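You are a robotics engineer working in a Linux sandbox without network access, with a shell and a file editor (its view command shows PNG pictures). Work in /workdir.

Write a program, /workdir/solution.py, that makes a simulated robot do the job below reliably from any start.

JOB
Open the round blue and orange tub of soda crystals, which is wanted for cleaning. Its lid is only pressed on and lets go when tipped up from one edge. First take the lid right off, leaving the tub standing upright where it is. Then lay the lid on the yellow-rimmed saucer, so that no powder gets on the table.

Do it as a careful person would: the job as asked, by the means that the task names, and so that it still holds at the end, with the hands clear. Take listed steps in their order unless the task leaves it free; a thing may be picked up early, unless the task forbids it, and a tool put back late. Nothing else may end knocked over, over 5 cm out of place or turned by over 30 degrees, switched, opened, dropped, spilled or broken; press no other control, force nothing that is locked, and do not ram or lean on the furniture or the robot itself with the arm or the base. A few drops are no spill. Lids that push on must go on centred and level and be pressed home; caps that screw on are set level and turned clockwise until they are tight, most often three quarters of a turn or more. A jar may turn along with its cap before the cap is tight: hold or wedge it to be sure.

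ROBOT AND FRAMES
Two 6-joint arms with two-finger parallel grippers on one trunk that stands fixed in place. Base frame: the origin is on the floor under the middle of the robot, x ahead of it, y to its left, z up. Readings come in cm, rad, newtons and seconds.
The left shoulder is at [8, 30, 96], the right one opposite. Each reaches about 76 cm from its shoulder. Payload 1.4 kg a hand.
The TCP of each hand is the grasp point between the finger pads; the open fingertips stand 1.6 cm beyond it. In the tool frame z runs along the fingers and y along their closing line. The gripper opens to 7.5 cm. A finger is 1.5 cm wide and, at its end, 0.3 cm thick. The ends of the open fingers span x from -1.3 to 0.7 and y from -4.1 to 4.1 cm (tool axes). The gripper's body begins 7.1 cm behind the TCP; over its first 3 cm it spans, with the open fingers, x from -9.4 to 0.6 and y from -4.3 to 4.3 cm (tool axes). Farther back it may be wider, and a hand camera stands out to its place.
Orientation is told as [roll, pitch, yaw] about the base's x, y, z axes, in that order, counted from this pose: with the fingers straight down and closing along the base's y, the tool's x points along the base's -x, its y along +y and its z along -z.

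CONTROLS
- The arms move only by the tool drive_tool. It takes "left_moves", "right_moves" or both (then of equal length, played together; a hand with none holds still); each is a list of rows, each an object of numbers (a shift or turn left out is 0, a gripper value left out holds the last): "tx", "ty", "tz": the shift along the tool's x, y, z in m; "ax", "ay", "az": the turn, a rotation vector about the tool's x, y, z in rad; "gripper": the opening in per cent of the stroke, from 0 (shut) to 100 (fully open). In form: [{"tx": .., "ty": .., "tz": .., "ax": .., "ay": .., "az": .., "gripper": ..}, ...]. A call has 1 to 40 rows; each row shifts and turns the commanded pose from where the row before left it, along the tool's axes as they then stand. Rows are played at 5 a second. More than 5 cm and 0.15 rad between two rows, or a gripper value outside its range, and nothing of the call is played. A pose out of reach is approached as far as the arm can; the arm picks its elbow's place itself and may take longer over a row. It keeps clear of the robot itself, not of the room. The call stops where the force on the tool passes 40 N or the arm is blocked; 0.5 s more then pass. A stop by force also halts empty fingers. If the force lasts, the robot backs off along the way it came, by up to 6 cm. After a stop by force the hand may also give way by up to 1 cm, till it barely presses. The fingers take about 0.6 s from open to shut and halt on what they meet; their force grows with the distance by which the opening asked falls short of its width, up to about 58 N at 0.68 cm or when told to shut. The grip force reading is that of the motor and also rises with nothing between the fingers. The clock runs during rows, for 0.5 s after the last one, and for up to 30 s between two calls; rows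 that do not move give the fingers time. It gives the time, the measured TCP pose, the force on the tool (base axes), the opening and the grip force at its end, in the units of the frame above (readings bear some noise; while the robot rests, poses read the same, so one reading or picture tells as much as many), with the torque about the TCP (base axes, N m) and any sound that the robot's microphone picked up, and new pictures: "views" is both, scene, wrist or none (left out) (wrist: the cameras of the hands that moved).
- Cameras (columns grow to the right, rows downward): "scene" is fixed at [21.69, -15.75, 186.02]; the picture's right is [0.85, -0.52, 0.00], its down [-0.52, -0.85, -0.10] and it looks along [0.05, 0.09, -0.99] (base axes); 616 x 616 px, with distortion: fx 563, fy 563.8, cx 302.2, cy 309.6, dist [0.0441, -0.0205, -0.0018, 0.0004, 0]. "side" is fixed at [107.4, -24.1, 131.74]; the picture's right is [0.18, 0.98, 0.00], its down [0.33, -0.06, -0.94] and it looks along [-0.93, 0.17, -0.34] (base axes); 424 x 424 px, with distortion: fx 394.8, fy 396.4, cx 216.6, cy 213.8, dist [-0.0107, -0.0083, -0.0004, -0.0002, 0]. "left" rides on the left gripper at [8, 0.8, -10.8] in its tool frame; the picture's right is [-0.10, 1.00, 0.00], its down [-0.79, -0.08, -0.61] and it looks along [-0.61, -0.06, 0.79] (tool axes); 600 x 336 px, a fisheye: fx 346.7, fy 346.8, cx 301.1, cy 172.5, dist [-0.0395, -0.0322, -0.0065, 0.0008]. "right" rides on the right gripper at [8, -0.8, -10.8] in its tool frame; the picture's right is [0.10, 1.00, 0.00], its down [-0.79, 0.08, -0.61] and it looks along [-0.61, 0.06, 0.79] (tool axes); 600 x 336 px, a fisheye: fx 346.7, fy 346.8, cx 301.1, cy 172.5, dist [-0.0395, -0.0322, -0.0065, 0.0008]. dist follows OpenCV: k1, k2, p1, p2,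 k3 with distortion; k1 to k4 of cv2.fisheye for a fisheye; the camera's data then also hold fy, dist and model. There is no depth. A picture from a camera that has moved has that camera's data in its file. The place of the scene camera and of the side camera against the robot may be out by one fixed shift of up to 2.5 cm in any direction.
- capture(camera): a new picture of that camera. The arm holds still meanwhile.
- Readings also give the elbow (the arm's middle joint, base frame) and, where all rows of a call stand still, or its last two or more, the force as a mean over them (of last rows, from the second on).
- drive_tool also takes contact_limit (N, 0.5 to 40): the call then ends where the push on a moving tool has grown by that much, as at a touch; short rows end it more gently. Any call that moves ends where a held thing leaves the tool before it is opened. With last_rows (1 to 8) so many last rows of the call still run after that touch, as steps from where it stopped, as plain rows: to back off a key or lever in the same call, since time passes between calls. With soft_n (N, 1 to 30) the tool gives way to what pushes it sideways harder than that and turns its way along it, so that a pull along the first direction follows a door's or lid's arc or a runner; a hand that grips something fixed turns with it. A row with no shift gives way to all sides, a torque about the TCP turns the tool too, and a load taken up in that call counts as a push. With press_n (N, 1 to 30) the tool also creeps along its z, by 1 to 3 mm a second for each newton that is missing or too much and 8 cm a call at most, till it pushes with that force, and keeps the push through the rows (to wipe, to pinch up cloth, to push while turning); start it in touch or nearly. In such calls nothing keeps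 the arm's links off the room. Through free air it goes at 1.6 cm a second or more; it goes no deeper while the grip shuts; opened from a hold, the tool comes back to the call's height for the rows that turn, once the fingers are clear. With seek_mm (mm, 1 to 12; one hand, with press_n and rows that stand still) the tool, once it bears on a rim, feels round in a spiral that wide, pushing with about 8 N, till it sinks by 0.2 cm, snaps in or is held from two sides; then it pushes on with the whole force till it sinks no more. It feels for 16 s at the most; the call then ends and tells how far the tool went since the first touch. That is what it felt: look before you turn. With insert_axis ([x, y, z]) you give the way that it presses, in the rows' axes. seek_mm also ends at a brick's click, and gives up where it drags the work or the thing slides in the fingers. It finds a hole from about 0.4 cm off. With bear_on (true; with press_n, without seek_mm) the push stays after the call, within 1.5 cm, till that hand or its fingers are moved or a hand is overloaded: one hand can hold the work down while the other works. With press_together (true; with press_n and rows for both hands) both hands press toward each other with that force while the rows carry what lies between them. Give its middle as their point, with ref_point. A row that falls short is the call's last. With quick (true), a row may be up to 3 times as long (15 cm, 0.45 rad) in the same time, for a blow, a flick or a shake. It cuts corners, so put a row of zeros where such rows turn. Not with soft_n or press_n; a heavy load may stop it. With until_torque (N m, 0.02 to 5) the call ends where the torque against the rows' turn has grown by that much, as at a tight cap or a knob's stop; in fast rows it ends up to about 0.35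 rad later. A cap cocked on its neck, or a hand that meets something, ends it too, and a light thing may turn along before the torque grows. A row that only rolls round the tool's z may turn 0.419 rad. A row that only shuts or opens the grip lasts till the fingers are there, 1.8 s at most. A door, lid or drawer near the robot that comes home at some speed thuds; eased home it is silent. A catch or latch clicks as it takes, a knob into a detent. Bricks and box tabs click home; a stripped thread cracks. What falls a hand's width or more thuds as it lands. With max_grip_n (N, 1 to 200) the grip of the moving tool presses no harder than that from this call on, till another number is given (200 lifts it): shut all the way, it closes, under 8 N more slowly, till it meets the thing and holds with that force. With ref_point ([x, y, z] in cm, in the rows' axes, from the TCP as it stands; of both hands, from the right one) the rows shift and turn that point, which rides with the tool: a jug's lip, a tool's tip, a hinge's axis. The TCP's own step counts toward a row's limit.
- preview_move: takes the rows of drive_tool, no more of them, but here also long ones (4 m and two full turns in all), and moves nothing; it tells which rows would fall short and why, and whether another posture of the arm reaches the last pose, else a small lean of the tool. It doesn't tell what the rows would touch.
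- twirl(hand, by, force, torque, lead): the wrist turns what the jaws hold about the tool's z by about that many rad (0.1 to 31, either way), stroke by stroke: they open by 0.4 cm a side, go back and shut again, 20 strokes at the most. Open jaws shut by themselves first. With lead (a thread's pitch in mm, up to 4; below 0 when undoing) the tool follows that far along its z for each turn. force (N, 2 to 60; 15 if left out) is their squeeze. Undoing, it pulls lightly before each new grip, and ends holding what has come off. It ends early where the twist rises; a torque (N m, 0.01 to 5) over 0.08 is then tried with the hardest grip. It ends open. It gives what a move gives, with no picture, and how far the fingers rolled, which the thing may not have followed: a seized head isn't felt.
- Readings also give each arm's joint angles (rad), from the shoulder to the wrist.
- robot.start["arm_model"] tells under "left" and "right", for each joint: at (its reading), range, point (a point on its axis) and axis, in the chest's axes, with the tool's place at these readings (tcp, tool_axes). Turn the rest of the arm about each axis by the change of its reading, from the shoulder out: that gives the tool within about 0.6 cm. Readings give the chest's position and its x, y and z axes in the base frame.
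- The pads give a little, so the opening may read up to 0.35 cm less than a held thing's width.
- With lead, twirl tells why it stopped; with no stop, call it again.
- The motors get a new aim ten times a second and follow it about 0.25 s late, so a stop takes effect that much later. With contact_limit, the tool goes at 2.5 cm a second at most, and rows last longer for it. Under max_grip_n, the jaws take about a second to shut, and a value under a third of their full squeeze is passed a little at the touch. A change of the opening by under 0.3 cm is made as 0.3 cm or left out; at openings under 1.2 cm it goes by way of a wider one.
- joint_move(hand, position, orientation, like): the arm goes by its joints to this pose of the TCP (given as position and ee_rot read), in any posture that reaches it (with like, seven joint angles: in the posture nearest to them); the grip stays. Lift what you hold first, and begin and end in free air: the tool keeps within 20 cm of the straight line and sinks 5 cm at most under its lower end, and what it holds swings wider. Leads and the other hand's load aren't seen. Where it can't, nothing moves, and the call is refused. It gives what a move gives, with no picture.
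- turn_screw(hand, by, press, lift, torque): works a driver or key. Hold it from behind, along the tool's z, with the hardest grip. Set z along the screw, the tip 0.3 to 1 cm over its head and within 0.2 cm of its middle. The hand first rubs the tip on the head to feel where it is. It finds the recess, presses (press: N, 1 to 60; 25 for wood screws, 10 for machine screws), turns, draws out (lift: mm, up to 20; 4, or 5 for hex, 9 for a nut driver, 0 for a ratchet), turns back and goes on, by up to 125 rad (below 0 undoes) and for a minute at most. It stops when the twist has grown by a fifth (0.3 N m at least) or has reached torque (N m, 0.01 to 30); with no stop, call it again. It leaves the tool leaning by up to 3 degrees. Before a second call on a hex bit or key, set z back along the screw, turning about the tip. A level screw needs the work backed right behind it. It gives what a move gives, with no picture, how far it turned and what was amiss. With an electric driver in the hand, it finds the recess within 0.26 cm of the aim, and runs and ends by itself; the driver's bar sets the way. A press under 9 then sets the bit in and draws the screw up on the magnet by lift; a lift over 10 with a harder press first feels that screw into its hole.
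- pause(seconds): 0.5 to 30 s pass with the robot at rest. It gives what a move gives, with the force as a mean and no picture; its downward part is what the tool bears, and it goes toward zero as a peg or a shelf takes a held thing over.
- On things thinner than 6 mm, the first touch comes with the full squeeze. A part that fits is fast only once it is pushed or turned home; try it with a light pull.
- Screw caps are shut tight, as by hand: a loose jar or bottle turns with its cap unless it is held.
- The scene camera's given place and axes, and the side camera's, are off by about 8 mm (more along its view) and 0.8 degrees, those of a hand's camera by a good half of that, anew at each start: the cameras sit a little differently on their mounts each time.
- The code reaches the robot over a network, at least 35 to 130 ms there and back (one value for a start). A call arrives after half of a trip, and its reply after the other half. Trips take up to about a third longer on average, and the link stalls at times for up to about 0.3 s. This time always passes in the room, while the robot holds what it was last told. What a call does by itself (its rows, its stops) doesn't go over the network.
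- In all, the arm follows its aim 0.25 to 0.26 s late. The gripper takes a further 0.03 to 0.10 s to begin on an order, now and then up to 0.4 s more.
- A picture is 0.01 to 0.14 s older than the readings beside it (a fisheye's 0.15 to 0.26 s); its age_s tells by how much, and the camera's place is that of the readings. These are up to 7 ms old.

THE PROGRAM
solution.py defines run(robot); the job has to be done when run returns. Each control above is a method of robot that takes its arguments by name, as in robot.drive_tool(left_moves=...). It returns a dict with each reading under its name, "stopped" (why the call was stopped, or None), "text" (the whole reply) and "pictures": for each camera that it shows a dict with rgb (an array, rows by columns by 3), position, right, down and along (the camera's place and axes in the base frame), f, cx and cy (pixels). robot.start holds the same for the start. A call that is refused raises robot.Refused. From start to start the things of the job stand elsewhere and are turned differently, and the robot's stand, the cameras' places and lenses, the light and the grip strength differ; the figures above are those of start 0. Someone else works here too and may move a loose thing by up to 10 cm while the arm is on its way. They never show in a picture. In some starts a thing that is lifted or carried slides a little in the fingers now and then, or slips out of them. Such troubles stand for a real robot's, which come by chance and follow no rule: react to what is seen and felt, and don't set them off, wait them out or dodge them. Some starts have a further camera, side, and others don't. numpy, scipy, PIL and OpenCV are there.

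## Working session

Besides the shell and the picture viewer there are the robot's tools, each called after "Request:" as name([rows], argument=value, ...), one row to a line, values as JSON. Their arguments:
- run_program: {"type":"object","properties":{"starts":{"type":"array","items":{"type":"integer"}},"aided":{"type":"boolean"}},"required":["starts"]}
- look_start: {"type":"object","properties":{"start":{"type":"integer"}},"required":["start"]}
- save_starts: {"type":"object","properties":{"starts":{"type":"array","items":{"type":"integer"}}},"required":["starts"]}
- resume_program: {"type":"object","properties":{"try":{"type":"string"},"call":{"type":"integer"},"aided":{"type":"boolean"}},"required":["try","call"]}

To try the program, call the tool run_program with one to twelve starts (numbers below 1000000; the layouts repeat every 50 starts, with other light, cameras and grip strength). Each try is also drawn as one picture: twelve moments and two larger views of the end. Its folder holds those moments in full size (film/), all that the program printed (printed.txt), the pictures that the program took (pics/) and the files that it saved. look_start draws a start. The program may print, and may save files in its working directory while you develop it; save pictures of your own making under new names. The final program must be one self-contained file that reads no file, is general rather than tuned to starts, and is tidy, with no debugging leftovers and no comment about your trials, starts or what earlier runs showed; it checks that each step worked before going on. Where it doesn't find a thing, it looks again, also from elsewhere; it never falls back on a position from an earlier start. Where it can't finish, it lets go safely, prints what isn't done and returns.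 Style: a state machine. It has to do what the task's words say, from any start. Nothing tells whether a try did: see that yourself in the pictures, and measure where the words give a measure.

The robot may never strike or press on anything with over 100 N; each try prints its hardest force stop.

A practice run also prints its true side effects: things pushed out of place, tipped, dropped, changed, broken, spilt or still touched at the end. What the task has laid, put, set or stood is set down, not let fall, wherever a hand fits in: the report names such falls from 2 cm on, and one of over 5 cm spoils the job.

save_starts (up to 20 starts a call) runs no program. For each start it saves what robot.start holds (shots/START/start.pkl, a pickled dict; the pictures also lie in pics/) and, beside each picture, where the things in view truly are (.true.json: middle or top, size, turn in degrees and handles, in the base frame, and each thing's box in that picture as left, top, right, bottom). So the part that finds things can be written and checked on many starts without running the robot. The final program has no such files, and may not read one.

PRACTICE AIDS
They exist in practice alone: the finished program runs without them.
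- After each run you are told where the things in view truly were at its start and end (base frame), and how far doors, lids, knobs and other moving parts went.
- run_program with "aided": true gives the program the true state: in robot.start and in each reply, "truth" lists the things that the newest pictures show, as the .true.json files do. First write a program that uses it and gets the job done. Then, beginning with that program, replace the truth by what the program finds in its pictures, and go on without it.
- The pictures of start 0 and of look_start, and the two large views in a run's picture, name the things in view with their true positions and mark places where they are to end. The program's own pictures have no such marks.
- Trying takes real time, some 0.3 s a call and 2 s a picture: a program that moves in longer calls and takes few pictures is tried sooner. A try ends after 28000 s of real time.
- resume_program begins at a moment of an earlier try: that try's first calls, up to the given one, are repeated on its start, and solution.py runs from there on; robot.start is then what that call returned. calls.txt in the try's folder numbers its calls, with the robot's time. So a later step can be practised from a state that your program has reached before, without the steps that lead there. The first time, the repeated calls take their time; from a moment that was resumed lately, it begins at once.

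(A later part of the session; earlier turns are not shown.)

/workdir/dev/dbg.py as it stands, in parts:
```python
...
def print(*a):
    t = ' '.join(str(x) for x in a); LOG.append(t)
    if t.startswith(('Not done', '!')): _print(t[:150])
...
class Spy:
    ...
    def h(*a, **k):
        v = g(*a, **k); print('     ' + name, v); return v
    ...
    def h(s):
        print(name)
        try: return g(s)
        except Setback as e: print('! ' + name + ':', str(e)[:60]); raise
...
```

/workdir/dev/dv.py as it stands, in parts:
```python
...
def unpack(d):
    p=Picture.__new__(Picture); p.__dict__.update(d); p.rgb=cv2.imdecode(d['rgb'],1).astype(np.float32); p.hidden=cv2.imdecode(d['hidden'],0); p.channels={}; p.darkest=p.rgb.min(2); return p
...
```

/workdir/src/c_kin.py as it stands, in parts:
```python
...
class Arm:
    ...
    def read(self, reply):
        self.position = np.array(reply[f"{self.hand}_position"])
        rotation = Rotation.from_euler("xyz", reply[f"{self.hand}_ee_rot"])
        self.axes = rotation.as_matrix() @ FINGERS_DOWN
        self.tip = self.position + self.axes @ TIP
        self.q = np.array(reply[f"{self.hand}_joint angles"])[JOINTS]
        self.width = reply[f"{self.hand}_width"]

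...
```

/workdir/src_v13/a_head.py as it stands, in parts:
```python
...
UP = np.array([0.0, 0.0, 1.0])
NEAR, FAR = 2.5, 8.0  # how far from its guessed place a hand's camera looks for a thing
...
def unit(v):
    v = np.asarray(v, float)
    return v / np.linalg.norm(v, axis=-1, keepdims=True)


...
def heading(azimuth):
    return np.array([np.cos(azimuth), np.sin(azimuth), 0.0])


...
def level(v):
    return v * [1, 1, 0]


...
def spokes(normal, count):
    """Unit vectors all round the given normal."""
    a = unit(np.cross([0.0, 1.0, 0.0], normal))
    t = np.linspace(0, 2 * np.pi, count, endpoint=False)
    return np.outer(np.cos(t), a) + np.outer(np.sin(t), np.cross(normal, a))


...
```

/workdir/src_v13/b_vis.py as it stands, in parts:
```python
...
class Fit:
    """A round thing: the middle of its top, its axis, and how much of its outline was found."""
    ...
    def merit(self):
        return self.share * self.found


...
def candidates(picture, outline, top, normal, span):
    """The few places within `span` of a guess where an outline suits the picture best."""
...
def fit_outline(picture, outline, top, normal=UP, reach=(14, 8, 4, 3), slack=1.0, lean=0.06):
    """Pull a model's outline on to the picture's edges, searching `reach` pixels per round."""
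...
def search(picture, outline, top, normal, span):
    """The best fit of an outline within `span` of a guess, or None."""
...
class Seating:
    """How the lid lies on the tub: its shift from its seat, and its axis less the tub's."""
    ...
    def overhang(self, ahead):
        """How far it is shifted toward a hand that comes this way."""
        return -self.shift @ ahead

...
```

```bash
cd /workdir && cat > dev/t92.py <<'E'
exec(open('/workdir/dev/dv.py').read())
O=pickle.load(open('/workdir/v/seat.pkl','rb'))
st=sys.argv[1]
def cocked(shift):
    s=np.linalg.norm(shift)
    return Seating(shift+0.35*UP,(0.1*np.tanh(s/0.28)+0.012*s)*unit(shift))
H=[Seating()]+[cocked(s*u) for s in (0.2,0.65) for u in spokes(UP,12)]
res=[]
sq=[o for o in O if o['st']==st and o['tilt']<2][::6]
ck=[o for o in O if o['st']==st and o['tilt']>=2 and np.hypot(*o['s'][:2])<1.3]
for o in ck+sq:
    p=unpack(o['pic']); f=o['fits'][0]; t=time.time()
    best=max(o['fits'],key=lambda g:g['fit'][2]*g['fit'][3])
    top,nrm=best['fit'][:2]
    if best['seat'] is not None: nrm=unit(nrm+best['seat'][1])
    lid=fit_outline(p,lid_outline,top,nrm,(8,4,3))
    fits=[fit_outline(p,h.outline,lid.top,unit(lid.normal-h.slope),(6,3)) for h in H]
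    m=np.array([x.merit() for x in fits]); k=m.argmax()
    print(o['run'][1:3],o['run'][9:],o['n'],'az',o['az'],'true',o['s'][:2].round(1),o['tilt'],'lid',lid.found,'%.2f'%lid.share,'| sq %.0f best %.0f'%(m[0],m[k]),H[k].shift[:2].round(1),'%.2f'%fits[k].share,'%.1fs'%(time.time()-t),flush=True)
E
(python3 dev/t92.py pinch > v/p.txt 2>&1 &  python3 dev/t92.py sight_lid > v/s.txt 2>&1; wait); cat v/p.txt | sed 's/  */ /g'
```

```text
48 71 113 az -60 true [ 0. -0.2] 4 lid 29 1.00 | sq 42 best 104 [-0.3 -0.6] 0.84 4.4s
48 71 125 az -45 true [ 0. -0.2] 4 lid 39 0.59 | sq 49 best 63 [-0.3 0.6] 0.64 3.9s
48 71 137 az -30 true [ 0. -0.2] 4 lid 41 0.63 | sq 21 best 34 [ 0.2 -0.1] 0.49 3.7s
48 71 139 az -30 true [ 0. -0.2] 4 lid 52 0.98 | sq 60 best 100 [-0. -0.6] 0.86 3.4s
48 71 142 az -30 true [ 0. -0.2] 4 lid 50 0.60 | sq 58 best 69 [-0.6 0.3] 0.61 4.8s
50 79 39 az -82 true [0.1 0.1] 3 lid 71 1.00 | sq 115 best 137 [0.2 0.1] 0.94 4.5s
51 279 38 az -82 true [0.1 0.3] 3 lid 70 0.97 | sq 115 best 154 [0.1 0.2] 0.96 4.0s
52 310 40 az -75 true [0. 0.1] 2 lid 61 1.00 | sq 80 best 126 [0.1 0.2] 0.94 4.3s
52 310 67 az -60 true [-0.3 1. ] 6 lid 59 0.92 | sq 83 best 135 [-0.3 0.6] 0.89 5.1s
52 310 69 az -60 true [-0.3 1. ] 6 lid 66 0.71 | sq 23 best 41 [0.2 0. ] 0.48 5.6s
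52 322 73 az 45 true [ 0.4 -0.8] 6 lid 54 0.98 | sq 53 best 84 [ 0.3 -0.6] 0.83 5.0s
52 322 75 az 45 true [ 0.4 -0.8] 6 lid 53 0.87 | sq 55 best 90 [ 0.3 -0.6] 0.83 4.8s
53 304 70 az -75 true [ 0.4 -0.6] 6 lid 52 1.00 | sq 78 best 103 [ 0.3 -0.6] 0.94 4.6s
53 304 72 az -75 true [ 0.4 -0.6] 6 lid 58 1.00 | sq 60 best 108 [ 0.3 -0.6] 0.93 4.5s
53 304 91 az -60 true [ 0.3 -0.6] 6 lid 52 1.00 | sq 49 best 104 [ 0.3 -0.6] 0.96 4.5s
53 304 93 az -60 true [ 0.3 -0.6] 6 lid 53 0.98 | sq 49 best 109 [ 0.3 -0.6] 0.97 4.6s
53 304 109 az -105 true [ 0.4 -0.6] 6 lid 32 1.00 | sq 36 best 71 [ 0.3 -0.6] 0.76 4.8s
53 304 112 az -105 true [ 0.4 -0.6] 6 lid 68 1.00 | sq 55 best 111 [ 0.3 -0.6] 0.90 4.9s
53 315 68 az -15 true [0.1 0.6] 6 lid 58 1.00 | sq 62 best 106 [0.3 0.6] 0.86 5.9s
53 315 69 az -15 true [0.1 0.6] 6 lid 58 1.00 | sq 62 best 104 [0.3 0.6] 0.85 6.1s
53 333 66 az -82 true [0.4 0.6] 6 lid 29 1.00 | sq 60 best 70 [0.6 0.3] 0.75 6.5s
53 333 68 az -82 true [0.4 0.6] 6 lid 61 1.00 | sq 71 best 89 [0.6 0.3] 0.81 6.1s
54 520 104 az -15 true [-0.2 0.1] 4 lid 70 0.99 | sq 102 best 142 [-0.2 0. ] 0.93 5.1s
55 569 42 az -60 true [-0.1 0.1] 3 lid 30 1.00 | sq 112 best 112 [0. 0.] 0.95 5.7s
60 1001 43 az 45 true [0.2 0.3] 5 lid 57 0.97 | sq 52 best 121 [0.3 0.6] 0.92 6.0s
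60 1001 45 az 45 true [0.2 0.3] 5 lid 64 0.97 | sq 70 best 147 [0.3 0.6] 0.91 6.3s
60 1001 66 az -7 true [0.4 0.5] 6 lid 66 0.90 | sq 54 best 99 [0.2 0.1] 0.80 6.0s
60 1001 78 az 30 true [0.4 0.5] 6 lid 28 0.85 | sq 47 best 121 [0.6 0.3] 0.85 6.4s
60 1001 81 az 30 true [0.4 0.5] 6 lid 59 0.92 | sq 62 best 125 [0.6 0.3] 0.86 6.2s
60 1001 96 az 7 true [0.4 0.5] 6 lid 70 0.92 | sq 88 best 119 [0.6 0.3] 0.87 6.3s
60 1001 98 az 7 true [0.4 0.5] 6 lid 69 0.88 | sq 87 best 115 [0.3 0.6] 0.83 4.9s
60 1001 100 az 7 true [0.4 0.5] 6 lid 50 0.70 | sq 30 best 40 [-0.3 -0.6] 0.49 6.8s
60 1001 122 az -23 true [0.4 0.6] 6 lid 63 0.84 | sq 64 best 104 [0.6 0.3] 0.81 4.4s
60 1001 124 az -23 true [0.4 0.6] 6 lid 58 0.60 | sq 25 best 42 [-0.6 0.3] 0.45 4.6s
60 1001 136 az 45 true [0.4 0.6] 6 lid 53 0.95 | sq 45 best 66 [0.3 0.6] 0.81 3.8s
60 1001 138 az 45 true [0.4 0.6] 6 lid 76 0.95 | sq 78 best 122 [0.6 0.3] 0.83 3.8s
60 1001 139 az 45 true [0.4 0.6] 6 lid 77 0.96 | sq 92 best 131 [0.6 0.3] 0.86 4.0s
60 1001 158 az -7 true [0.4 0.6] 6 lid 32 1.00 | sq 52 best 93 [0.6 0.3] 0.88 4.0s
60 1001 160 az -7 true [0.4 0.6] 6 lid 35 1.00 | sq 60 best 86 [0.6 0.3] 0.82 4.3s
60 1001 162 az -7 true [0.4 0.6] 6 lid 64 1.00 | sq 81 best 114 [0.6 0.3] 0.82 5.4s
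60 1058 63 az -15 true [-0.1 0.2] 4 lid 65 0.88 | sq 45 best 133 [0. 0.2] 0.92 5.2s
60 1058 64 az -15 true [-0.1 0.2] 4 lid 63 0.85 | sq 44 best 124 [0. 0.2] 0.89 5.0s
46 1 45 az 38 true [-0.1 0.1] 0 lid 55 0.98 | sq 71 best 82 [-0. -0.2] 0.80 5.2s
46 124 40 az -82 true [0. 0.1] 0 lid 61 1.00 | sq 87 best 96 [-0.2 -0.1] 0.82 4.9s
48 102 102 az -30 true [0.1 0. ] 0 lid 59 1.00 | sq 76 best 91 [0. 0.2] 0.82 4.8s
48 52 74 az -30 true [0. 0.] 0 lid 63 1.00 | sq 78 best 98 [-0.1 0.2] 0.81 4.8s
49 153 67 az -68 true [0. 0.] 0 lid 32 1.00 | sq 72 best 110 [0. 0.2] 0.81 4.9s
49 225 41 az -68 true [0. 0.1] 0 lid 60 1.00 | sq 78 best 93 [-0.1 0.2] 0.82 5.1s
50 131 41 az -23 true [0. 0.1] 0 lid 59 1.00 | sq 71 best 94 [-0.2 0. ] 0.84 4.2s
50 27 39 az -75 true [0. 0.1] 0 lid 63 1.00 | sq 87 best 106 [-0.1 0.2] 0.85 4.1s
51 117 40 az -15 true [0. 0.] 0 lid 60 0.98 | sq 75 best 94 [-0.1 0.2] 0.81 4.4s
51 278 44 az 53 true [0.1 0. ] 0 lid 59 1.00 | sq 79 best 93 [-0.2 0. ] 0.82 4.3s
52 322 43 az -75 true [0. 0.] 0 lid 56 1.00 | sq 75 best 88 [-0.1 0.2] 0.82 4.3s
52 430 43 az -90 true [0. 0.] 0 lid 58 1.00 | sq 85 best 103 [-0.1 0.2] 0.87 4.7s
53 333 42 az 53 true [0. 0.] 0 lid 54 0.90 | sq 68 best 78 [-0.2 0. ] 0.74 6.1s
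53 404 44 az -90 true [0. 0.1] 0 lid 60 1.00 | sq 83 best 90 [-0.2 0.1] 0.80 5.7s
54 503 71 az -68 true [0. 0.] 0 lid 31 1.00 | sq 63 best 104 [0. 0.2] 0.80 5.1s
54 516 40 az -7 true [0. 0.] 0 lid 33 1.00 | sq 81 best 85 [-0.2 -0.1] 0.80 5.3s
55 554 45 az -90 true [0. 0.] 0 lid 66 1.00 | sq 92 best 110 [-0.1 0.2] 0.82 6.0s
55 567 43 az -15 true [0. 0.] 0 lid 58 0.98 | sq 68 best 88 [-0.1 0.2] 0.80 4.1s
59 196 97 az -15 true [0. 0.] 0 lid 63 1.00 | sq 131 best 131 [0. 0.] 0.95 4.4s
60 1009 51 az 38 true [0.1 0. ] 0 lid 59 1.00 | sq 71 best 88 [-0.1 -0.2] 0.79 4.4s
60 296 39 az -15 true [0. 0.] 0 lid 58 1.00 | sq 73 best 85 [-0.1 0.2] 0.80 4.1s
```

```bash
cd /workdir && cat v/s.txt | sed 's/  */ /g'
```

```text
48 71 109 az -23 true [ 0. -0.2] 4 lid 260 0.97 | sq 269 best 333 [-0. -0.2] 0.98 4.0s
48 71 111 az -60 true [ 0. -0.2] 4 lid 276 1.00 | sq 324 best 331 [-0. -0.2] 0.96 3.7s
48 71 121 az -45 true [ 0. -0.2] 4 lid 276 1.00 | sq 297 best 316 [-0.2 -0.1] 0.94 4.2s
48 71 123 az -45 true [ 0. -0.2] 4 lid 276 1.00 | sq 297 best 312 [-0.2 -0.1] 0.94 4.2s
48 71 133 az -30 true [ 0. -0.2] 4 lid 263 1.00 | sq 278 best 337 [-0. -0.2] 0.99 4.2s
48 71 135 az -30 true [ 0. -0.2] 4 lid 276 1.00 | sq 295 best 352 [-0. -0.2] 0.99 4.2s
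50 79 35 az -82 true [0.1 0.1] 3 lid 220 1.00 | sq 279 best 287 [0.1 0.2] 0.97 4.1s
50 79 37 az -82 true [0.1 0.1] 3 lid 276 1.00 | sq 333 best 343 [0.1 0.2] 0.98 4.0s
51 279 34 az -82 true [0.1 0.3] 3 lid 263 0.99 | sq 261 best 338 [ 0.6 -0.3] 0.99 3.0s
51 279 36 az -82 true [0.1 0.3] 3 lid 275 1.00 | sq 272 best 331 [0. 0.2] 0.96 2.5s
52 310 36 az -75 true [0. 0.1] 2 lid 273 1.00 | sq 285 best 349 [0.1 0.2] 0.99 3.8s
52 310 38 az -75 true [0. 0.1] 2 lid 276 1.00 | sq 287 best 345 [-0.1 0.2] 0.98 4.1s
52 310 61 az -60 true [-0.3 1. ] 6 lid 271 0.98 | sq 289 best 296 [-0.2 -0.1] 0.91 5.1s
52 310 63 az -60 true [-0.3 1. ] 6 lid 273 0.99 | sq 286 best 294 [-0.1 -0.2] 0.91 5.0s
52 310 65 az -60 true [-0.3 1. ] 6 lid 274 0.99 | sq 328 best 328 [0. 0.] 0.96 4.9s
52 322 67 az -60 true [ 0.4 -0.8] 6 lid 236 0.90 | sq 188 best 254 [-0. -0.6] 0.86 5.5s
52 322 69 az 60 true [ 0.4 -0.8] 6 lid 275 1.00 | sq 276 best 296 [-0.1 0.2] 0.91 4.5s
52 322 71 az 45 true [ 0.4 -0.8] 6 lid 276 1.00 | sq 236 best 274 [-0.2 0. ] 0.88 4.2s
53 304 66 az -75 true [ 0.4 -0.6] 6 lid 258 0.95 | sq 233 best 299 [ 0.3 -0.6] 0.93 4.3s
53 304 68 az -75 true [ 0.4 -0.6] 6 lid 275 1.00 | sq 267 best 302 [ 0.1 -0.2] 0.92 3.6s
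53 304 87 az -60 true [ 0.3 -0.6] 6 lid 261 0.99 | sq 251 best 303 [ 0.3 -0.6] 0.94 4.3s
53 304 89 az -60 true [ 0.3 -0.6] 6 lid 274 0.99 | sq 260 best 309 [ 0.3 -0.6] 0.93 4.2s
53 304 105 az -105 true [ 0.4 -0.6] 6 lid 269 1.00 | sq 249 best 288 [ 0.3 -0.6] 0.91 3.4s
53 304 107 az -105 true [ 0.4 -0.6] 6 lid 276 1.00 | sq 270 best 310 [ 0.3 -0.6] 0.94 3.3s
53 315 64 az 30 true [0.1 0.6] 6 lid 260 0.98 | sq 240 best 323 [0.3 0.6] 0.97 3.4s
53 315 66 az -15 true [0.1 0.6] 6 lid 275 1.00 | sq 246 best 323 [0.3 0.6] 0.95 3.1s
53 333 62 az -82 true [0.4 0.6] 6 lid 275 1.00 | sq 279 best 292 [0.6 0.3] 0.90 3.3s
53 333 64 az -82 true [0.4 0.6] 6 lid 276 1.00 | sq 269 best 290 [-0.2 0.1] 0.90 2.5s
54 520 100 az -82 true [-0.2 0.1] 4 lid 246 1.00 | sq 261 best 305 [-0.2 0.1] 0.97 2.3s
54 520 102 az -15 true [-0.2 0.1] 4 lid 275 1.00 | sq 265 best 319 [-0.2 0. ] 0.95 2.4s
55 569 38 az -68 true [-0.1 0.1] 3 lid 235 1.00 | sq 275 best 301 [-0.1 0.2] 0.97 2.5s
55 569 40 az -60 true [-0.1 0.1] 3 lid 262 1.00 | sq 259 best 330 [-0.1 0.2] 0.98 2.6s
60 1001 39 az 45 true [0.2 0.3] 5 lid 76 0.99 | sq 98 best 269 [0.3 0.6] 0.90 3.1s
60 1001 41 az 45 true [0.2 0.3] 5 lid 274 1.00 | sq 311 best 318 [0.6 0.3] 0.95 2.2s
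60 1001 60 az 30 true [0.4 0.5] 6 lid 261 0.95 | sq 251 best 303 [0.6 0.3] 0.92 2.2s
60 1001 62 az -15 true [0.4 0.5] 6 lid 274 0.99 | sq 283 best 291 [0.6 0.3] 0.90 2.0s
60 1001 64 az -7 true [0.4 0.5] 6 lid 272 0.99 | sq 290 best 309 [0.6 0.3] 0.93 2.7s
60 1001 74 az 7 true [0.4 0.5] 6 lid 268 0.98 | sq 274 best 299 [0.2 0.1] 0.92 2.0s
60 1001 76 az 30 true [0.4 0.5] 6 lid 270 0.98 | sq 290 best 302 [0.6 0.3] 0.92 2.1s
60 1001 92 az 45 true [0.4 0.5] 6 lid 269 0.97 | sq 275 best 313 [-0.6 0. ] 0.91 2.3s
60 1001 94 az 7 true [0.4 0.5] 6 lid 252 0.98 | sq 272 best 292 [0.6 0.3] 0.93 2.3s
60 1001 116 az -7 true [0.4 0.6] 6 lid 265 0.96 | sq 248 best 314 [0.6 0.3] 0.94 2.4s
60 1001 118 az 45 true [0.4 0.6] 6 lid 275 1.00 | sq 270 best 293 [-0.2 -0.1] 0.91 2.4s
60 1001 120 az -23 true [0.4 0.6] 6 lid 274 0.99 | sq 257 best 304 [0.6 0.3] 0.92 2.2s
60 1001 132 az -7 true [0.4 0.6] 6 lid 264 0.96 | sq 261 best 294 [-0.6 0. ] 0.89 2.1s
60 1001 134 az 45 true [0.4 0.6] 6 lid 271 0.98 | sq 273 best 295 [0.2 0. ] 0.91 3.2s
60 1001 154 az 30 true [0.4 0.6] 6 lid 235 0.94 | sq 218 best 261 [0.3 0.6] 0.89 2.6s
60 1001 156 az -7 true [0.4 0.6] 6 lid 274 1.00 | sq 262 best 303 [0.6 0.3] 0.92 2.5s
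60 1058 59 az 38 true [-0.1 0.2] 4 lid 274 0.99 | sq 261 best 322 [0. 0.2] 0.95 2.3s
60 1058 61 az -15 true [-0.1 0.2] 4 lid 273 0.99 | sq 253 best 312 [0. 0.2] 0.94 2.4s
46 1 41 az 45 true [-0.1 0.1] 0 lid 234 0.99 | sq 273 best 273 [0. 0.] 0.94 3.5s
46 108 36 az -7 true [0. 0.1] 0 lid 259 0.99 | sq 292 best 292 [0. 0.] 0.92 3.1s
46 2 36 az -30 true [0.1 0. ] 0 lid 267 0.99 | sq 332 best 334 [ 0.1 -0.2] 0.97 3.3s
46 52 109 az -30 true [0. 0.] 0 lid 275 1.00 | sq 348 best 348 [0. 0.] 0.99 3.4s
48 103 68 az -23 true [0. 0.1] 0 lid 276 1.00 | sq 284 best 289 [0.6 0. ] 0.90 3.3s
48 3 98 az -68 true [0.1 0. ] 0 lid 247 0.99 | sq 283 best 285 [ 0.1 -0.2] 0.93 3.6s
48 71 58 az -23 true [0. 0.1] 0 lid 261 1.00 | sq 328 best 328 [0. 0.] 0.98 3.4s
49 153 63 az -68 true [0. 0.] 0 lid 261 1.00 | sq 298 best 298 [-0. -0.2] 0.94 3.7s
49 220 41 az -75 true [0. 0.] 0 lid 275 1.00 | sq 340 best 340 [0. 0.] 0.98 3.1s
49 225 37 az -75 true [0. 0.1] 0 lid 259 0.99 | sq 309 best 312 [-0. -0.2] 0.96 3.5s
49 52 118 az -15 true [0. 0.1] 0 lid 259 0.94 | sq 291 best 299 [ 0.3 -0.6] 0.91 3.4s
50 132 36 az -68 true [0. 0.] 0 lid 109 0.94 | sq 145 best 158 [-0.2 0. ] 0.98 3.5s
50 227 38 az -38 true [0. 0.] 0 lid 266 1.00 | sq 333 best 336 [ 0.3 -0.6] 0.99 3.6s
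50 278 59 az 53 true [0. 0.] 0 lid 248 0.99 | sq 303 best 303 [0. 0.] 0.96 3.2s
50 80 38 az -90 true [0. 0.] 0 lid 276 1.00 | sq 345 best 345 [0. 0.] 0.98 3.3s
51 117 38 az -15 true [0. 0.] 0 lid 270 0.98 | sq 324 best 324 [0. 0.] 0.95 3.4s
51 255 41 az -90 true [-0.1 0. ] 0 lid 275 1.00 | sq 333 best 333 [0. 0.] 0.97 3.4s
51 278 42 az 53 true [0.1 0. ] 0 lid 273 1.00 | sq 322 best 322 [0. 0.] 0.95 3.2s
52 283 39 az 53 true [0. 0.] 0 lid 246 0.94 | sq 253 best 253 [0. 0.] 0.86 3.3s
52 322 41 az -75 true [0. 0.] 0 lid 270 0.98 | sq 297 best 297 [0. 0.] 0.91 3.3s
52 375 37 az -68 true [0. 0.] 0 lid 256 0.99 | sq 271 best 271 [0. 0.] 0.90 3.4s
52 430 41 az -90 true [0. 0.] 0 lid 273 1.00 | sq 339 best 342 [ 0.1 -0.2] 0.98 3.5s
53 304 40 az -90 true [0. 0.] 0 lid 269 1.00 | sq 292 best 292 [0. 0.] 0.91 4.2s
53 356 59 az 7 true [0. 0.] 0 lid 258 0.93 | sq 291 best 291 [0. 0.] 0.90 4.1s
53 375 65 az -68 true [0. 0.1] 0 lid 259 1.00 | sq 271 best 271 [0. 0.] 0.89 4.4s
53 430 44 az -90 true [0. 0.] 0 lid 275 1.00 | sq 337 best 341 [ 0.3 -0.6] 0.98 3.7s
54 502 70 az -53 true [0. 0.] 0 lid 267 0.97 | sq 302 best 302 [0. 0.] 0.92 4.0s
54 507 39 az -82 true [0. 0.] 0 lid 276 1.00 | sq 336 best 336 [0. 0.] 0.97 4.6s
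54 513 61 az -7 true [0. 0.] 0 lid 275 1.00 | sq 332 best 332 [0. 0.] 0.97 3.4s
54 518 38 az -68 true [0. 0.1] 0 lid 274 1.00 | sq 322 best 322 [0. 0.] 0.95 3.3s
55 555 40 az -90 true [0. 0.] 0 lid 275 1.00 | sq 326 best 326 [0. 0.] 0.96 3.5s
55 562 37 az 38 true [0. 0.1] 0 lid 258 0.97 | sq 318 best 318 [0. 0.] 0.96 3.4s
55 572 37 az -75 true [0. 0.] 0 lid 275 1.00 | sq 351 best 351 [0. 0.] 0.99 4.2s
59 146 39 az -15 true [0. 0.] 0 lid 267 0.97 | sq 291 best 291 [0. 0.] 0.90 4.9s
59 94 38 az 38 true [0. 0.] 0 lid 275 1.00 | sq 328 best 329 [0.2 0. ] 0.96 3.8s
60 1009 49 az 38 true [0.1 0. ] 0 lid 276 1.00 | sq 343 best 343 [0. 0.] 0.98 3.5s
60 146 95 az -15 true [0. 0.] 0 lid 266 0.96 | sq 293 best 293 [0. 0.] 0.91 3.2s
60 296 37 az -15 true [0. 0.] 0 lid 275 1.00 | sq 312 best 312 [0. 0.] 0.94 3.3s
```

```bash
cd /workdir && cat > dev/t93.py <<'E'
exec(open('/workdir/dev/dv.py').read())
O=pickle.load(open('/workdir/v/seat.pkl','rb'))
sq=[o for o in O if o['st']=='pinch' and o['tilt']<2][::4]
R=[]
for o in sq:
    p=unpack(o['pic']); best=max(o['fits'],key=lambda g:g['fit'][2]*g['fit'][3]); top,nrm=best['fit'][:2]
    r=[fit_outline(p,Seating((0,0,z)).outline,top,nrm,(8,4,3)) for z in (0,0.05,0.1,0.15,0.2)]
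    R.append([[x.merit(),x.share,*(x.top-top)] for x in r])
R=np.array(R); print(R.mean(0)); print(R[:,:,1].min(0)); print(np.bincount(R[:,:,0].argmax(1)))
E
python3 dev/t93.py
```

```text
[[ 81.43   0.76  -0.     0.     0.  ]
 [104.79   0.87   0.04  -0.02   0.02]
 [122.29   0.94   0.07  -0.05   0.03]
 [120.35   0.93   0.12  -0.08   0.04]
 [119.92   0.92   0.18  -0.11   0.05]]
[0.66 0.76 0.86 0.73 0.73]
[ 2  2  3 12 12]
```

```bash
cd /workdir && cat > dev/t94.py <<'E'
exec(open('/workdir/dev/dv.py').read())
O=pickle.load(open('/workdir/v/seat.pkl','rb'))
V=sys.argv[1]
def cocked(shift):
    s=np.linalg.norm(shift)
    return Seating(shift+0.38*UP,(0.1*np.tanh(s/0.28)+0.012*s)*unit(shift))
H=[Seating((0,0,0.13)),Seating()]+[cocked(s*u) for s in (0.2,0.65) for u in spokes(UP,12)]
# first near look of a pinch only
first=[]; last=None
for o in O:
    if o['st']=='pinch' and (last is None or last['st']!='pinch' or last['run']!=o['run']): first.append(o)
    last=o
sq=[o for o in first if o['tilt']<2][::2]
ck=[o for o in first if o['tilt']>=2 and np.hypot(*o['s'][:2])<1.3]
out=[]
for o in ck+sq:
    p=unpack(o['pic']); f=o['fits'][0]; t=time.time()
    top,nrm=f['top'],f['normal']
    if V=='A':
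        g=fit_outline(p,H[0].outline,top,nrm)
        fits=[fit_outline(p,h.outline,g.top,g.normal,(8,4,3)) for h in H]
    else:
        fits=[fit_outline(p,h.outline,top,nrm) for h in H]
    m=np.array([x.merit() for x in fits]); k=m.argmax()
    ah=heading(np.radians(o['az']))
    if o['tilt']>=2 or k>0: print(o['run'][1:3],o['run'][9:],o['n'],'true',o['s'][:2].round(1),o['tilt'],'| sq %.0f %.0f best %.0f'%(m[0],m[1],m[k]),H[k].shift[:2].round(1),'%.2f'%fits[k].share,'ov %.2f %.2f'%(-o['s']@level(ah),H[k].overhang(ah)),flush=True)
    else: out.append((m[0],m[1],m[2:].max(),fits[0].share,time.time()-t))
out=np.array(out); print(len(out),out.mean(0),out.min(0),(out[:,2]/out[:,0]).max())
E
(python3 dev/t94.py A > v/p.txt 2>&1 &  python3 dev/t94.py B > v/s.txt 2>&1; wait); cat v/p.txt v/s.txt | sed 's/  */ /g'
```

```text
48 71 113 true [ 0. -0.2] 4 | sq 34 29 best 48 [0.3 0.6] 0.51 ov -0.17 0.32
48 71 125 true [ 0. -0.2] 4 | sq 44 44 best 82 [-0.3 -0.6] 0.76 ov -0.14 -0.17
48 71 137 true [ 0. -0.2] 4 | sq 39 36 best 100 [-0. -0.2] 0.93 ov -0.10 -0.10
50 79 39 true [0.1 0.1] 3 | sq 127 113 best 146 [0.2 0.1] 0.97 ov 0.09 0.07
51 279 38 true [0.1 0.3] 3 | sq 112 95 best 155 [0.1 0.2] 0.96 ov 0.28 0.16
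52 310 40 true [0. 0.1] 2 | sq 107 83 best 126 [0.1 0.2] 0.94 ov 0.10 0.14
52 310 67 true [-0.3 1. ] 6 | sq 85 80 best 130 [-0.3 0.6] 0.87 ov 1.02 0.65
52 322 73 true [ 0.4 -0.8] 6 | sq 57 52 best 87 [ 0.3 -0.6] 0.84 ov 0.28 0.17
53 304 70 true [ 0.4 -0.6] 6 | sq 33 24 best 59 [0. 0.2] 0.54 ov -0.68 0.19
53 304 91 true [ 0.3 -0.6] 6 | sq 51 48 best 101 [ 0.3 -0.6] 0.95 ov -0.67 -0.65
53 304 109 true [ 0.4 -0.6] 6 | sq 38 35 best 48 [-0. -0.2] 0.61 ov -0.48 -0.19
53 315 68 true [0.1 0.6] 6 | sq 73 73 best 96 [0.3 0.6] 0.81 ov 0.06 -0.17
53 333 66 true [0.4 0.6] 6 | sq 50 40 best 77 [0.3 0.6] 0.90 ov 0.54 0.51
54 520 104 true [-0.2 0.1] 4 | sq 94 104 best 144 [-0.2 0. ] 0.94 ov 0.22 0.19
55 569 42 true [-0.1 0.1] 3 | sq 102 107 best 107 [0. 0.] 0.93 ov 0.14 0.00
60 1001 43 true [0.2 0.3] 5 | sq 53 53 best 104 [0.3 0.6] 0.85 ov -0.35 -0.63
60 1001 66 true [0.4 0.5] 6 | sq 53 53 best 97 [0.3 0.6] 0.79 ov -0.34 -0.25
60 1001 78 true [0.4 0.5] 6 | sq 50 75 best 114 [0.6 0.3] 0.83 ov -0.60 -0.65
60 1001 96 true [0.4 0.5] 6 | sq 30 34 best 98 [-0.2 -0.1] 0.76 ov -0.46 0.18
60 1001 122 true [0.4 0.6] 6 | sq 27 42 best 70 [-0.1 0.2] 0.65 ov -0.13 0.16
60 1001 136 true [0.4 0.6] 6 | sq 37 45 best 87 [0.6 0.3] 0.80 ov -0.71 -0.63
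60 1001 158 true [0.4 0.6] 6 | sq 49 50 best 86 [0.3 0.6] 0.85 ov -0.32 -0.25
60 1058 63 true [-0.1 0.2] 4 | sq 67 73 best 133 [0. 0.2] 0.92 ov 0.15 0.05
46 3 43 true [0. 0.] 0 | sq 88 50 best 93 [-0.1 0.2] 0.73 ov 0.00 0.20
48 103 72 true [0. 0.1] 0 | sq 84 50 best 86 [-0.2 -0.1] 0.69 ov 0.04 0.12
49 226 44 true [0. 0.1] 0 | sq 97 53 best 107 [-0.2 0. ] 0.76 ov 0.04 0.18
52 304 44 true [0.1 0. ] 0 | sq 19 18 best 33 [-0.6 0.3] 0.51 ov -0.01 0.40
54 503 71 true [0. 0.] 0 | sq 103 63 best 113 [0. 0.2] 0.82 ov 0.00 0.19
54 507 41 true [0. 0.] 0 | sq 115 79 best 122 [0. 0.2] 0.85 ov 0.00 0.20
54 516 40 true [0. 0.] 0 | sq 116 79 best 148 [-0.2 -0.1] 0.92 ov 0.00 0.16
59 146 41 true [0. 0.] 0 | sq 69 97 best 97 [0. 0.] 0.87 ov 0.00 0.00
49 [124.46 78.18 102.57 0.95 4.75] [100.54 60.98 78.12 0.86 3.76] 0.9714766577905547
48 71 113 true [ 0. -0.2] 4 | sq 33 30 best 80 [-0.2 -0.1] 0.73 ov -0.17 0.00
48 71 125 true [ 0. -0.2] 4 | sq 45 44 best 80 [ 0.1 -0.2] 0.87 ov -0.14 -0.19
48 71 137 true [ 0. -0.2] 4 | sq 39 37 best 98 [-0. -0.2] 0.92 ov -0.10 -0.10
50 79 39 true [0.1 0.1] 3 | sq 127 113 best 140 [0.2 0.1] 0.95 ov 0.09 0.07
51 279 38 true [0.1 0.3] 3 | sq 113 95 best 155 [0.1 0.2] 0.96 ov 0.28 0.16
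52 310 40 true [0. 0.1] 2 | sq 107 81 best 126 [0.1 0.2] 0.94 ov 0.10 0.14
52 310 67 true [-0.3 1. ] 6 | sq 84 81 best 124 [-0.3 0.6] 0.85 ov 1.02 0.65
52 322 73 true [ 0.4 -0.8] 6 | sq 56 52 best 89 [ 0.3 -0.6] 0.85 ov 0.28 0.17
53 304 70 true [ 0.4 -0.6] 6 | sq 36 24 best 64 [-0.2 -0.1] 0.75 ov -0.68 -0.05
53 304 91 true [ 0.3 -0.6] 6 | sq 51 49 best 105 [ 0.3 -0.6] 0.96 ov -0.67 -0.65
53 304 109 true [ 0.4 -0.6] 6 | sq 40 24 best 78 [ 0.3 -0.6] 0.81 ov -0.48 -0.46
53 315 68 true [0.1 0.6] 6 | sq 73 63 best 93 [0.3 0.6] 0.80 ov 0.06 -0.17
53 333 66 true [0.4 0.6] 6 | sq 47 57 best 77 [0.3 0.6] 0.90 ov 0.54 0.51
54 520 104 true [-0.2 0.1] 4 | sq 90 94 best 143 [-0.2 0. ] 0.93 ov 0.22 0.19
55 569 42 true [-0.1 0.1] 3 | sq 102 109 best 109 [0. 0.] 0.94 ov 0.14 0.00
60 1001 43 true [0.2 0.3] 5 | sq 52 53 best 108 [0.1 0.2] 0.86 ov -0.35 -0.19
60 1001 66 true [0.4 0.5] 6 | sq 52 52 best 100 [0.2 0.1] 0.80 ov -0.34 -0.16
60 1001 78 true [0.4 0.5] 6 | sq 50 77 best 117 [0.6 0.3] 0.84 ov -0.60 -0.65
60 1001 96 true [0.4 0.5] 6 | sq 29 32 best 98 [-0.2 -0.1] 0.76 ov -0.46 0.18
60 1001 122 true [0.4 0.6] 6 | sq 26 41 best 52 [0.2 0. ] 0.58 ov -0.13 -0.18
60 1001 136 true [0.4 0.6] 6 | sq 54 66 best 104 [0.3 0.6] 0.88 ov -0.71 -0.63
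60 1001 158 true [0.4 0.6] 6 | sq 49 51 best 86 [0.3 0.6] 0.85 ov -0.32 -0.25
60 1058 63 true [-0.1 0.2] 4 | sq 72 67 best 133 [0. 0.2] 0.92 ov 0.15 0.05
46 3 43 true [0. 0.] 0 | sq 88 50 best 100 [-0.1 0.2] 0.75 ov 0.00 0.20
48 103 72 true [0. 0.1] 0 | sq 84 50 best 94 [-0.2 0. ] 0.72 ov 0.04 0.18
48 71 62 true [0. 0.1] 0 | sq 120 77 best 120 [0. 0.2] 0.85 ov 0.10 0.19
52 304 44 true [0.1 0. ] 0 | sq 21 19 best 56 [-0.2 -0.1] 0.66 ov -0.01 -0.07
54 503 71 true [0. 0.] 0 | sq 103 64 best 111 [0. 0.2] 0.81 ov 0.00 0.19
54 516 40 true [0. 0.] 0 | sq 116 78 best 140 [-0.2 -0.1] 0.89 ov 0.00 0.16
59 146 41 true [0. 0.] 0 | sq 63 97 best 97 [0. 0.] 0.87 ov 0.00 0.00
50 [123.86 77.51 102.03 0.95 5.44] [97.37 51.72 81.61 0.83 4.09] 0.9632890130456769
```

```bash
cd /workdir && cat > dev/t95.py <<'E'
exec(open('/workdir/dev/dv.py').read())
O=pickle.load(open('/workdir/v/seat.pkl','rb'))
V=sys.argv[1]
def cocked(shift):
    s=np.linalg.norm(shift)
    return Seating(shift+0.38*UP,(0.1*np.tanh(s/0.28)+0.012*s)*unit(shift))
H=[Seating((0,0,0.13)),Seating()]+[cocked(s*u) for s in (0.2,0.65) for u in spokes(UP,12)]
def best_fit(picture, outline, top, normal, span):
    fits = [fit_outline(picture, outline, top, normal)] if span <= NEAR else []
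    places = candidates(picture, outline, top, normal, span)
    while len(fits) < 4 and not any(fit.share > 0.8 and fit.found > 30 for fit in fits):
        fits.append(fit_outline(picture, outline, next(places), normal))
    return max(fits, key=Fit.merit)
first=[]; last=None
for o in O:
    if o['st']=='pinch' and (last is None or last['st']!='pinch' or last['run']!=o['run']): first.append(o)
    last=o
sq=[o for o in first if o['tilt']<2]
ck=[o for o in first if o['tilt']>=2 and np.hypot(*o['s'][:2])<1.3]
out=[]
for o in ck+sq:
    p=unpack(o['pic']); f=o['fits'][0]; t=time.time()
    top,nrm=f['top'],f['normal']; ah=heading(np.radians(o['az']))
    g=best_fit(p,H[0].outline,top,nrm,NEAR)
    if g.share>0.8:
        if o['tilt']>=2: print(o['run'][1:3],o['run'][9:],o['n'],'true',o['s'][:2].round(1),o['tilt'],'SQUARE %.2f'%g.share,'ov %.2f'%(-o['s']@level(ah)))
        else: out.append(g.share)
        continue
    lid=best_fit(p,lid_outline,top,nrm,NEAR) if V=='C' else fit_outline(p,lid_outline,g.top,g.normal,(8,4,3))
    fits=[fit_outline(p,h.outline,lid.top,unit(lid.normal-h.slope),(6,3)) for h in H]
    m=np.array([x.merit() for x in fits]); k=m.argmax()
    z=search(p,H[k].outline,top,nrm,NEAR)
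    print(o['run'][1:3],o['run'][9:],o['n'],'true',o['s'][:2].round(1),o['tilt'],'| %.2f sq %.0f %.0f best %.0f'%(g.share,m[0],m[1],m[k]),H[k].shift[:2].round(1),'%.2f'%fits[k].share,'ov %.2f %.2f'%(-o['s']@level(ah),H[k].overhang(ah)),z and '%.2f %.1f'%(z.share,np.linalg.norm(z.top-fits[k].top)),flush=True)
print(len(out),np.mean(out),min(out))
E
(python3 dev/t95.py C > v/p.txt 2>&1 &  python3 dev/t95.py D > v/s.txt 2>&1; wait); cat v/p.txt v/s.txt | sed 's/  */ /g'
```

```text
48 71 113 true [ 0. -0.2] 4 | 0.57 sq 46 54 best 103 [-0.3 -0.6] 0.83 ov -0.17 -0.32 0.83 0.0
48 71 125 true [ 0. -0.2] 4 | 0.65 sq 46 40 best 100 [-0. -0.2] 0.84 ov -0.14 -0.14 0.88 0.1
48 71 137 true [ 0. -0.2] 4 | 0.67 sq 50 54 best 96 [-0. -0.2] 0.91 ov -0.10 -0.10 0.92 0.0
50 79 39 true [0.1 0.1] 3 SQUARE 0.91 ov 0.09
51 279 38 true [0.1 0.3] 3 SQUARE 0.94 ov 0.28
52 310 40 true [0. 0.1] 2 SQUARE 0.88 ov 0.10
52 310 67 true [-0.3 1. ] 6 | 0.72 sq 86 83 best 127 [-0.3 0.6] 0.86 ov 1.02 0.65 0.85 0.0
52 322 73 true [ 0.4 -0.8] 6 | 0.69 sq 55 53 best 87 [ 0.3 -0.6] 0.84 ov 0.28 0.17 0.85 0.0
53 304 70 true [ 0.4 -0.6] 6 | 0.77 sq 65 78 best 103 [ 0.3 -0.6] 0.94 ov -0.68 -0.63 0.94 0.0
53 304 91 true [ 0.3 -0.6] 6 | 0.66 sq 52 49 best 104 [ 0.3 -0.6] 0.96 ov -0.67 -0.65 0.96 0.0
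53 304 109 true [ 0.4 -0.6] 6 | 0.55 sq 37 35 best 80 [ 0.3 -0.6] 0.81 ov -0.48 -0.46 0.81 0.1
53 315 68 true [0.1 0.6] 6 | 0.69 sq 61 62 best 97 [0.3 0.6] 0.82 ov 0.06 -0.17 0.80 0.0
53 333 66 true [0.4 0.6] 6 | 0.71 sq 38 37 best 57 [0.3 0.6] 0.71 ov 0.54 0.51 0.90 1.4
54 520 104 true [-0.2 0.1] 4 | 0.77 sq 93 102 best 143 [-0.2 0. ] 0.93 ov 0.22 0.19 0.93 0.0
55 569 42 true [-0.1 0.1] 3 SQUARE 0.90 ov 0.14
60 1001 43 true [0.2 0.3] 5 | 0.62 sq 54 53 best 102 [0.3 0.6] 0.84 ov -0.35 -0.63 0.83 0.0
60 1001 66 true [0.4 0.5] 6 | 0.68 sq 53 52 best 101 [0.3 0.6] 0.81 ov -0.34 -0.25 0.78 0.0
60 1001 78 true [0.4 0.5] 6 | 0.70 sq 17 17 best 56 [0.6 0.3] 0.59 ov -0.60 -0.65 0.84 0.3
60 1001 96 true [0.4 0.5] 6 | 0.66 sq 86 87 best 122 [0.6 0.3] 0.88 ov -0.46 -0.60 0.87 0.0
60 1001 122 true [0.4 0.6] 6 | 0.64 sq 68 64 best 102 [0.6 0.3] 0.80 ov -0.13 -0.39 0.80 0.0
60 1001 136 true [0.4 0.6] 6 | 0.64 sq 33 44 best 72 [0.3 0.6] 0.84 ov -0.71 -0.63 0.88 0.4
60 1001 158 true [0.4 0.6] 6 | 0.63 sq 51 48 best 87 [0.6 0.3] 0.84 ov -0.32 -0.52 0.84 0.1
60 1058 63 true [-0.1 0.2] 4 | 0.69 sq 51 45 best 127 [0. 0.2] 0.89 ov 0.15 0.05 0.92 0.0
48 103 72 true [0. 0.1] 0 | 0.80 sq 84 52 best 89 [-0.2 -0.1] 0.70 ov 0.04 0.12 0.65 0.2
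59 146 41 true [0. 0.] 0 | 0.73 sq 67 97 best 98 [-0.2 0.1] 0.86 ov 0.00 0.19 0.85 0.0
59 196 95 true [0. 0.] 0 | 0.80 sq 98 138 best 138 [0. 0.] 0.96 ov 0.00 0.00 0.96 0.0
110 0.9416797424469191 0.823076923076923
48 71 113 true [ 0. -0.2] 4 | 0.57 sq 43 41 best 104 [-0.3 -0.6] 0.84 ov -0.17 -0.32 0.83 0.0
48 71 125 true [ 0. -0.2] 4 | 0.65 sq 45 44 best 77 [ 0.1 -0.2] 0.86 ov -0.14 -0.19 0.87 0.1
48 71 137 true [ 0. -0.2] 4 | 0.67 sq 16 22 best 39 [-0.1 -0.2] 0.58 ov -0.10 0.00 0.76 4.2
50 79 39 true [0.1 0.1] 3 SQUARE 0.91 ov 0.09
51 279 38 true [0.1 0.3] 3 SQUARE 0.94 ov 0.28
52 310 40 true [0. 0.1] 2 SQUARE 0.88 ov 0.10
52 310 67 true [-0.3 1. ] 6 | 0.72 sq 86 83 best 126 [-0.3 0.6] 0.85 ov 1.02 0.65 0.85 0.0
52 322 73 true [ 0.4 -0.8] 6 | 0.69 sq 55 53 best 89 [ 0.3 -0.6] 0.86 ov 0.28 0.17 0.85 0.0
53 304 70 true [ 0.4 -0.6] 6 | 0.77 sq 64 78 best 103 [ 0.3 -0.6] 0.94 ov -0.68 -0.63 0.94 0.0
53 304 91 true [ 0.3 -0.6] 6 | 0.66 sq 52 49 best 104 [ 0.3 -0.6] 0.96 ov -0.67 -0.65 0.96 0.0
53 304 109 true [ 0.4 -0.6] 6 | 0.55 sq 36 36 best 81 [ 0.3 -0.6] 0.82 ov -0.48 -0.46 0.81 0.0
53 315 68 true [0.1 0.6] 6 | 0.69 sq 63 62 best 96 [0.3 0.6] 0.81 ov 0.06 -0.17 0.80 0.0
53 333 66 true [0.4 0.6] 6 | 0.71 sq 38 37 best 57 [0.3 0.6] 0.71 ov 0.54 0.51 0.90 1.4
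54 520 104 true [-0.2 0.1] 4 | 0.77 sq 93 102 best 143 [-0.2 0. ] 0.93 ov 0.22 0.19 0.93 0.0
55 569 42 true [-0.1 0.1] 3 SQUARE 0.90 ov 0.14
60 1001 43 true [0.2 0.3] 5 | 0.62 sq 54 52 best 101 [0.1 0.2] 0.85 ov -0.35 -0.19 0.86 0.0
60 1001 66 true [0.4 0.5] 6 | 0.68 sq 52 57 best 99 [0.3 0.6] 0.79 ov -0.34 -0.25 0.78 0.0
60 1001 78 true [0.4 0.5] 6 | 0.70 sq 49 45 best 119 [0.6 0.3] 0.84 ov -0.60 -0.65 0.84 0.0
60 1001 96 true [0.4 0.5] 6 | 0.66 sq 84 88 best 121 [0.6 0.3] 0.87 ov -0.46 -0.60 0.87 0.0
60 1001 122 true [0.4 0.6] 6 | 0.64 sq 69 66 best 104 [0.6 0.3] 0.81 ov -0.13 -0.39 0.80 0.0
60 1001 136 true [0.4 0.6] 6 | 0.64 sq 38 45 best 70 [0.3 0.6] 0.83 ov -0.71 -0.63 0.88 0.3
60 1001 158 true [0.4 0.6] 6 | 0.63 sq 47 54 best 84 [0.3 0.6] 0.84 ov -0.32 -0.25 0.85 0.0
60 1058 63 true [-0.1 0.2] 4 | 0.69 sq 57 44 best 129 [0. 0.2] 0.91 ov 0.15 0.05 0.92 0.0
48 103 72 true [0. 0.1] 0 | 0.80 sq 84 52 best 84 [0. 0.] 0.80 ov 0.04 0.00 0.80 0.0
59 146 41 true [0. 0.] 0 | 0.73 sq 67 97 best 97 [0. 0.] 0.87 ov 0.00 0.00 0.87 0.0
59 196 95 true [0. 0.] 0 | 0.80 sq 98 136 best 136 [0. 0.] 0.95 ov 0.00 0.00 0.96 0.0
110 0.9416797424469191 0.823076923076923
```

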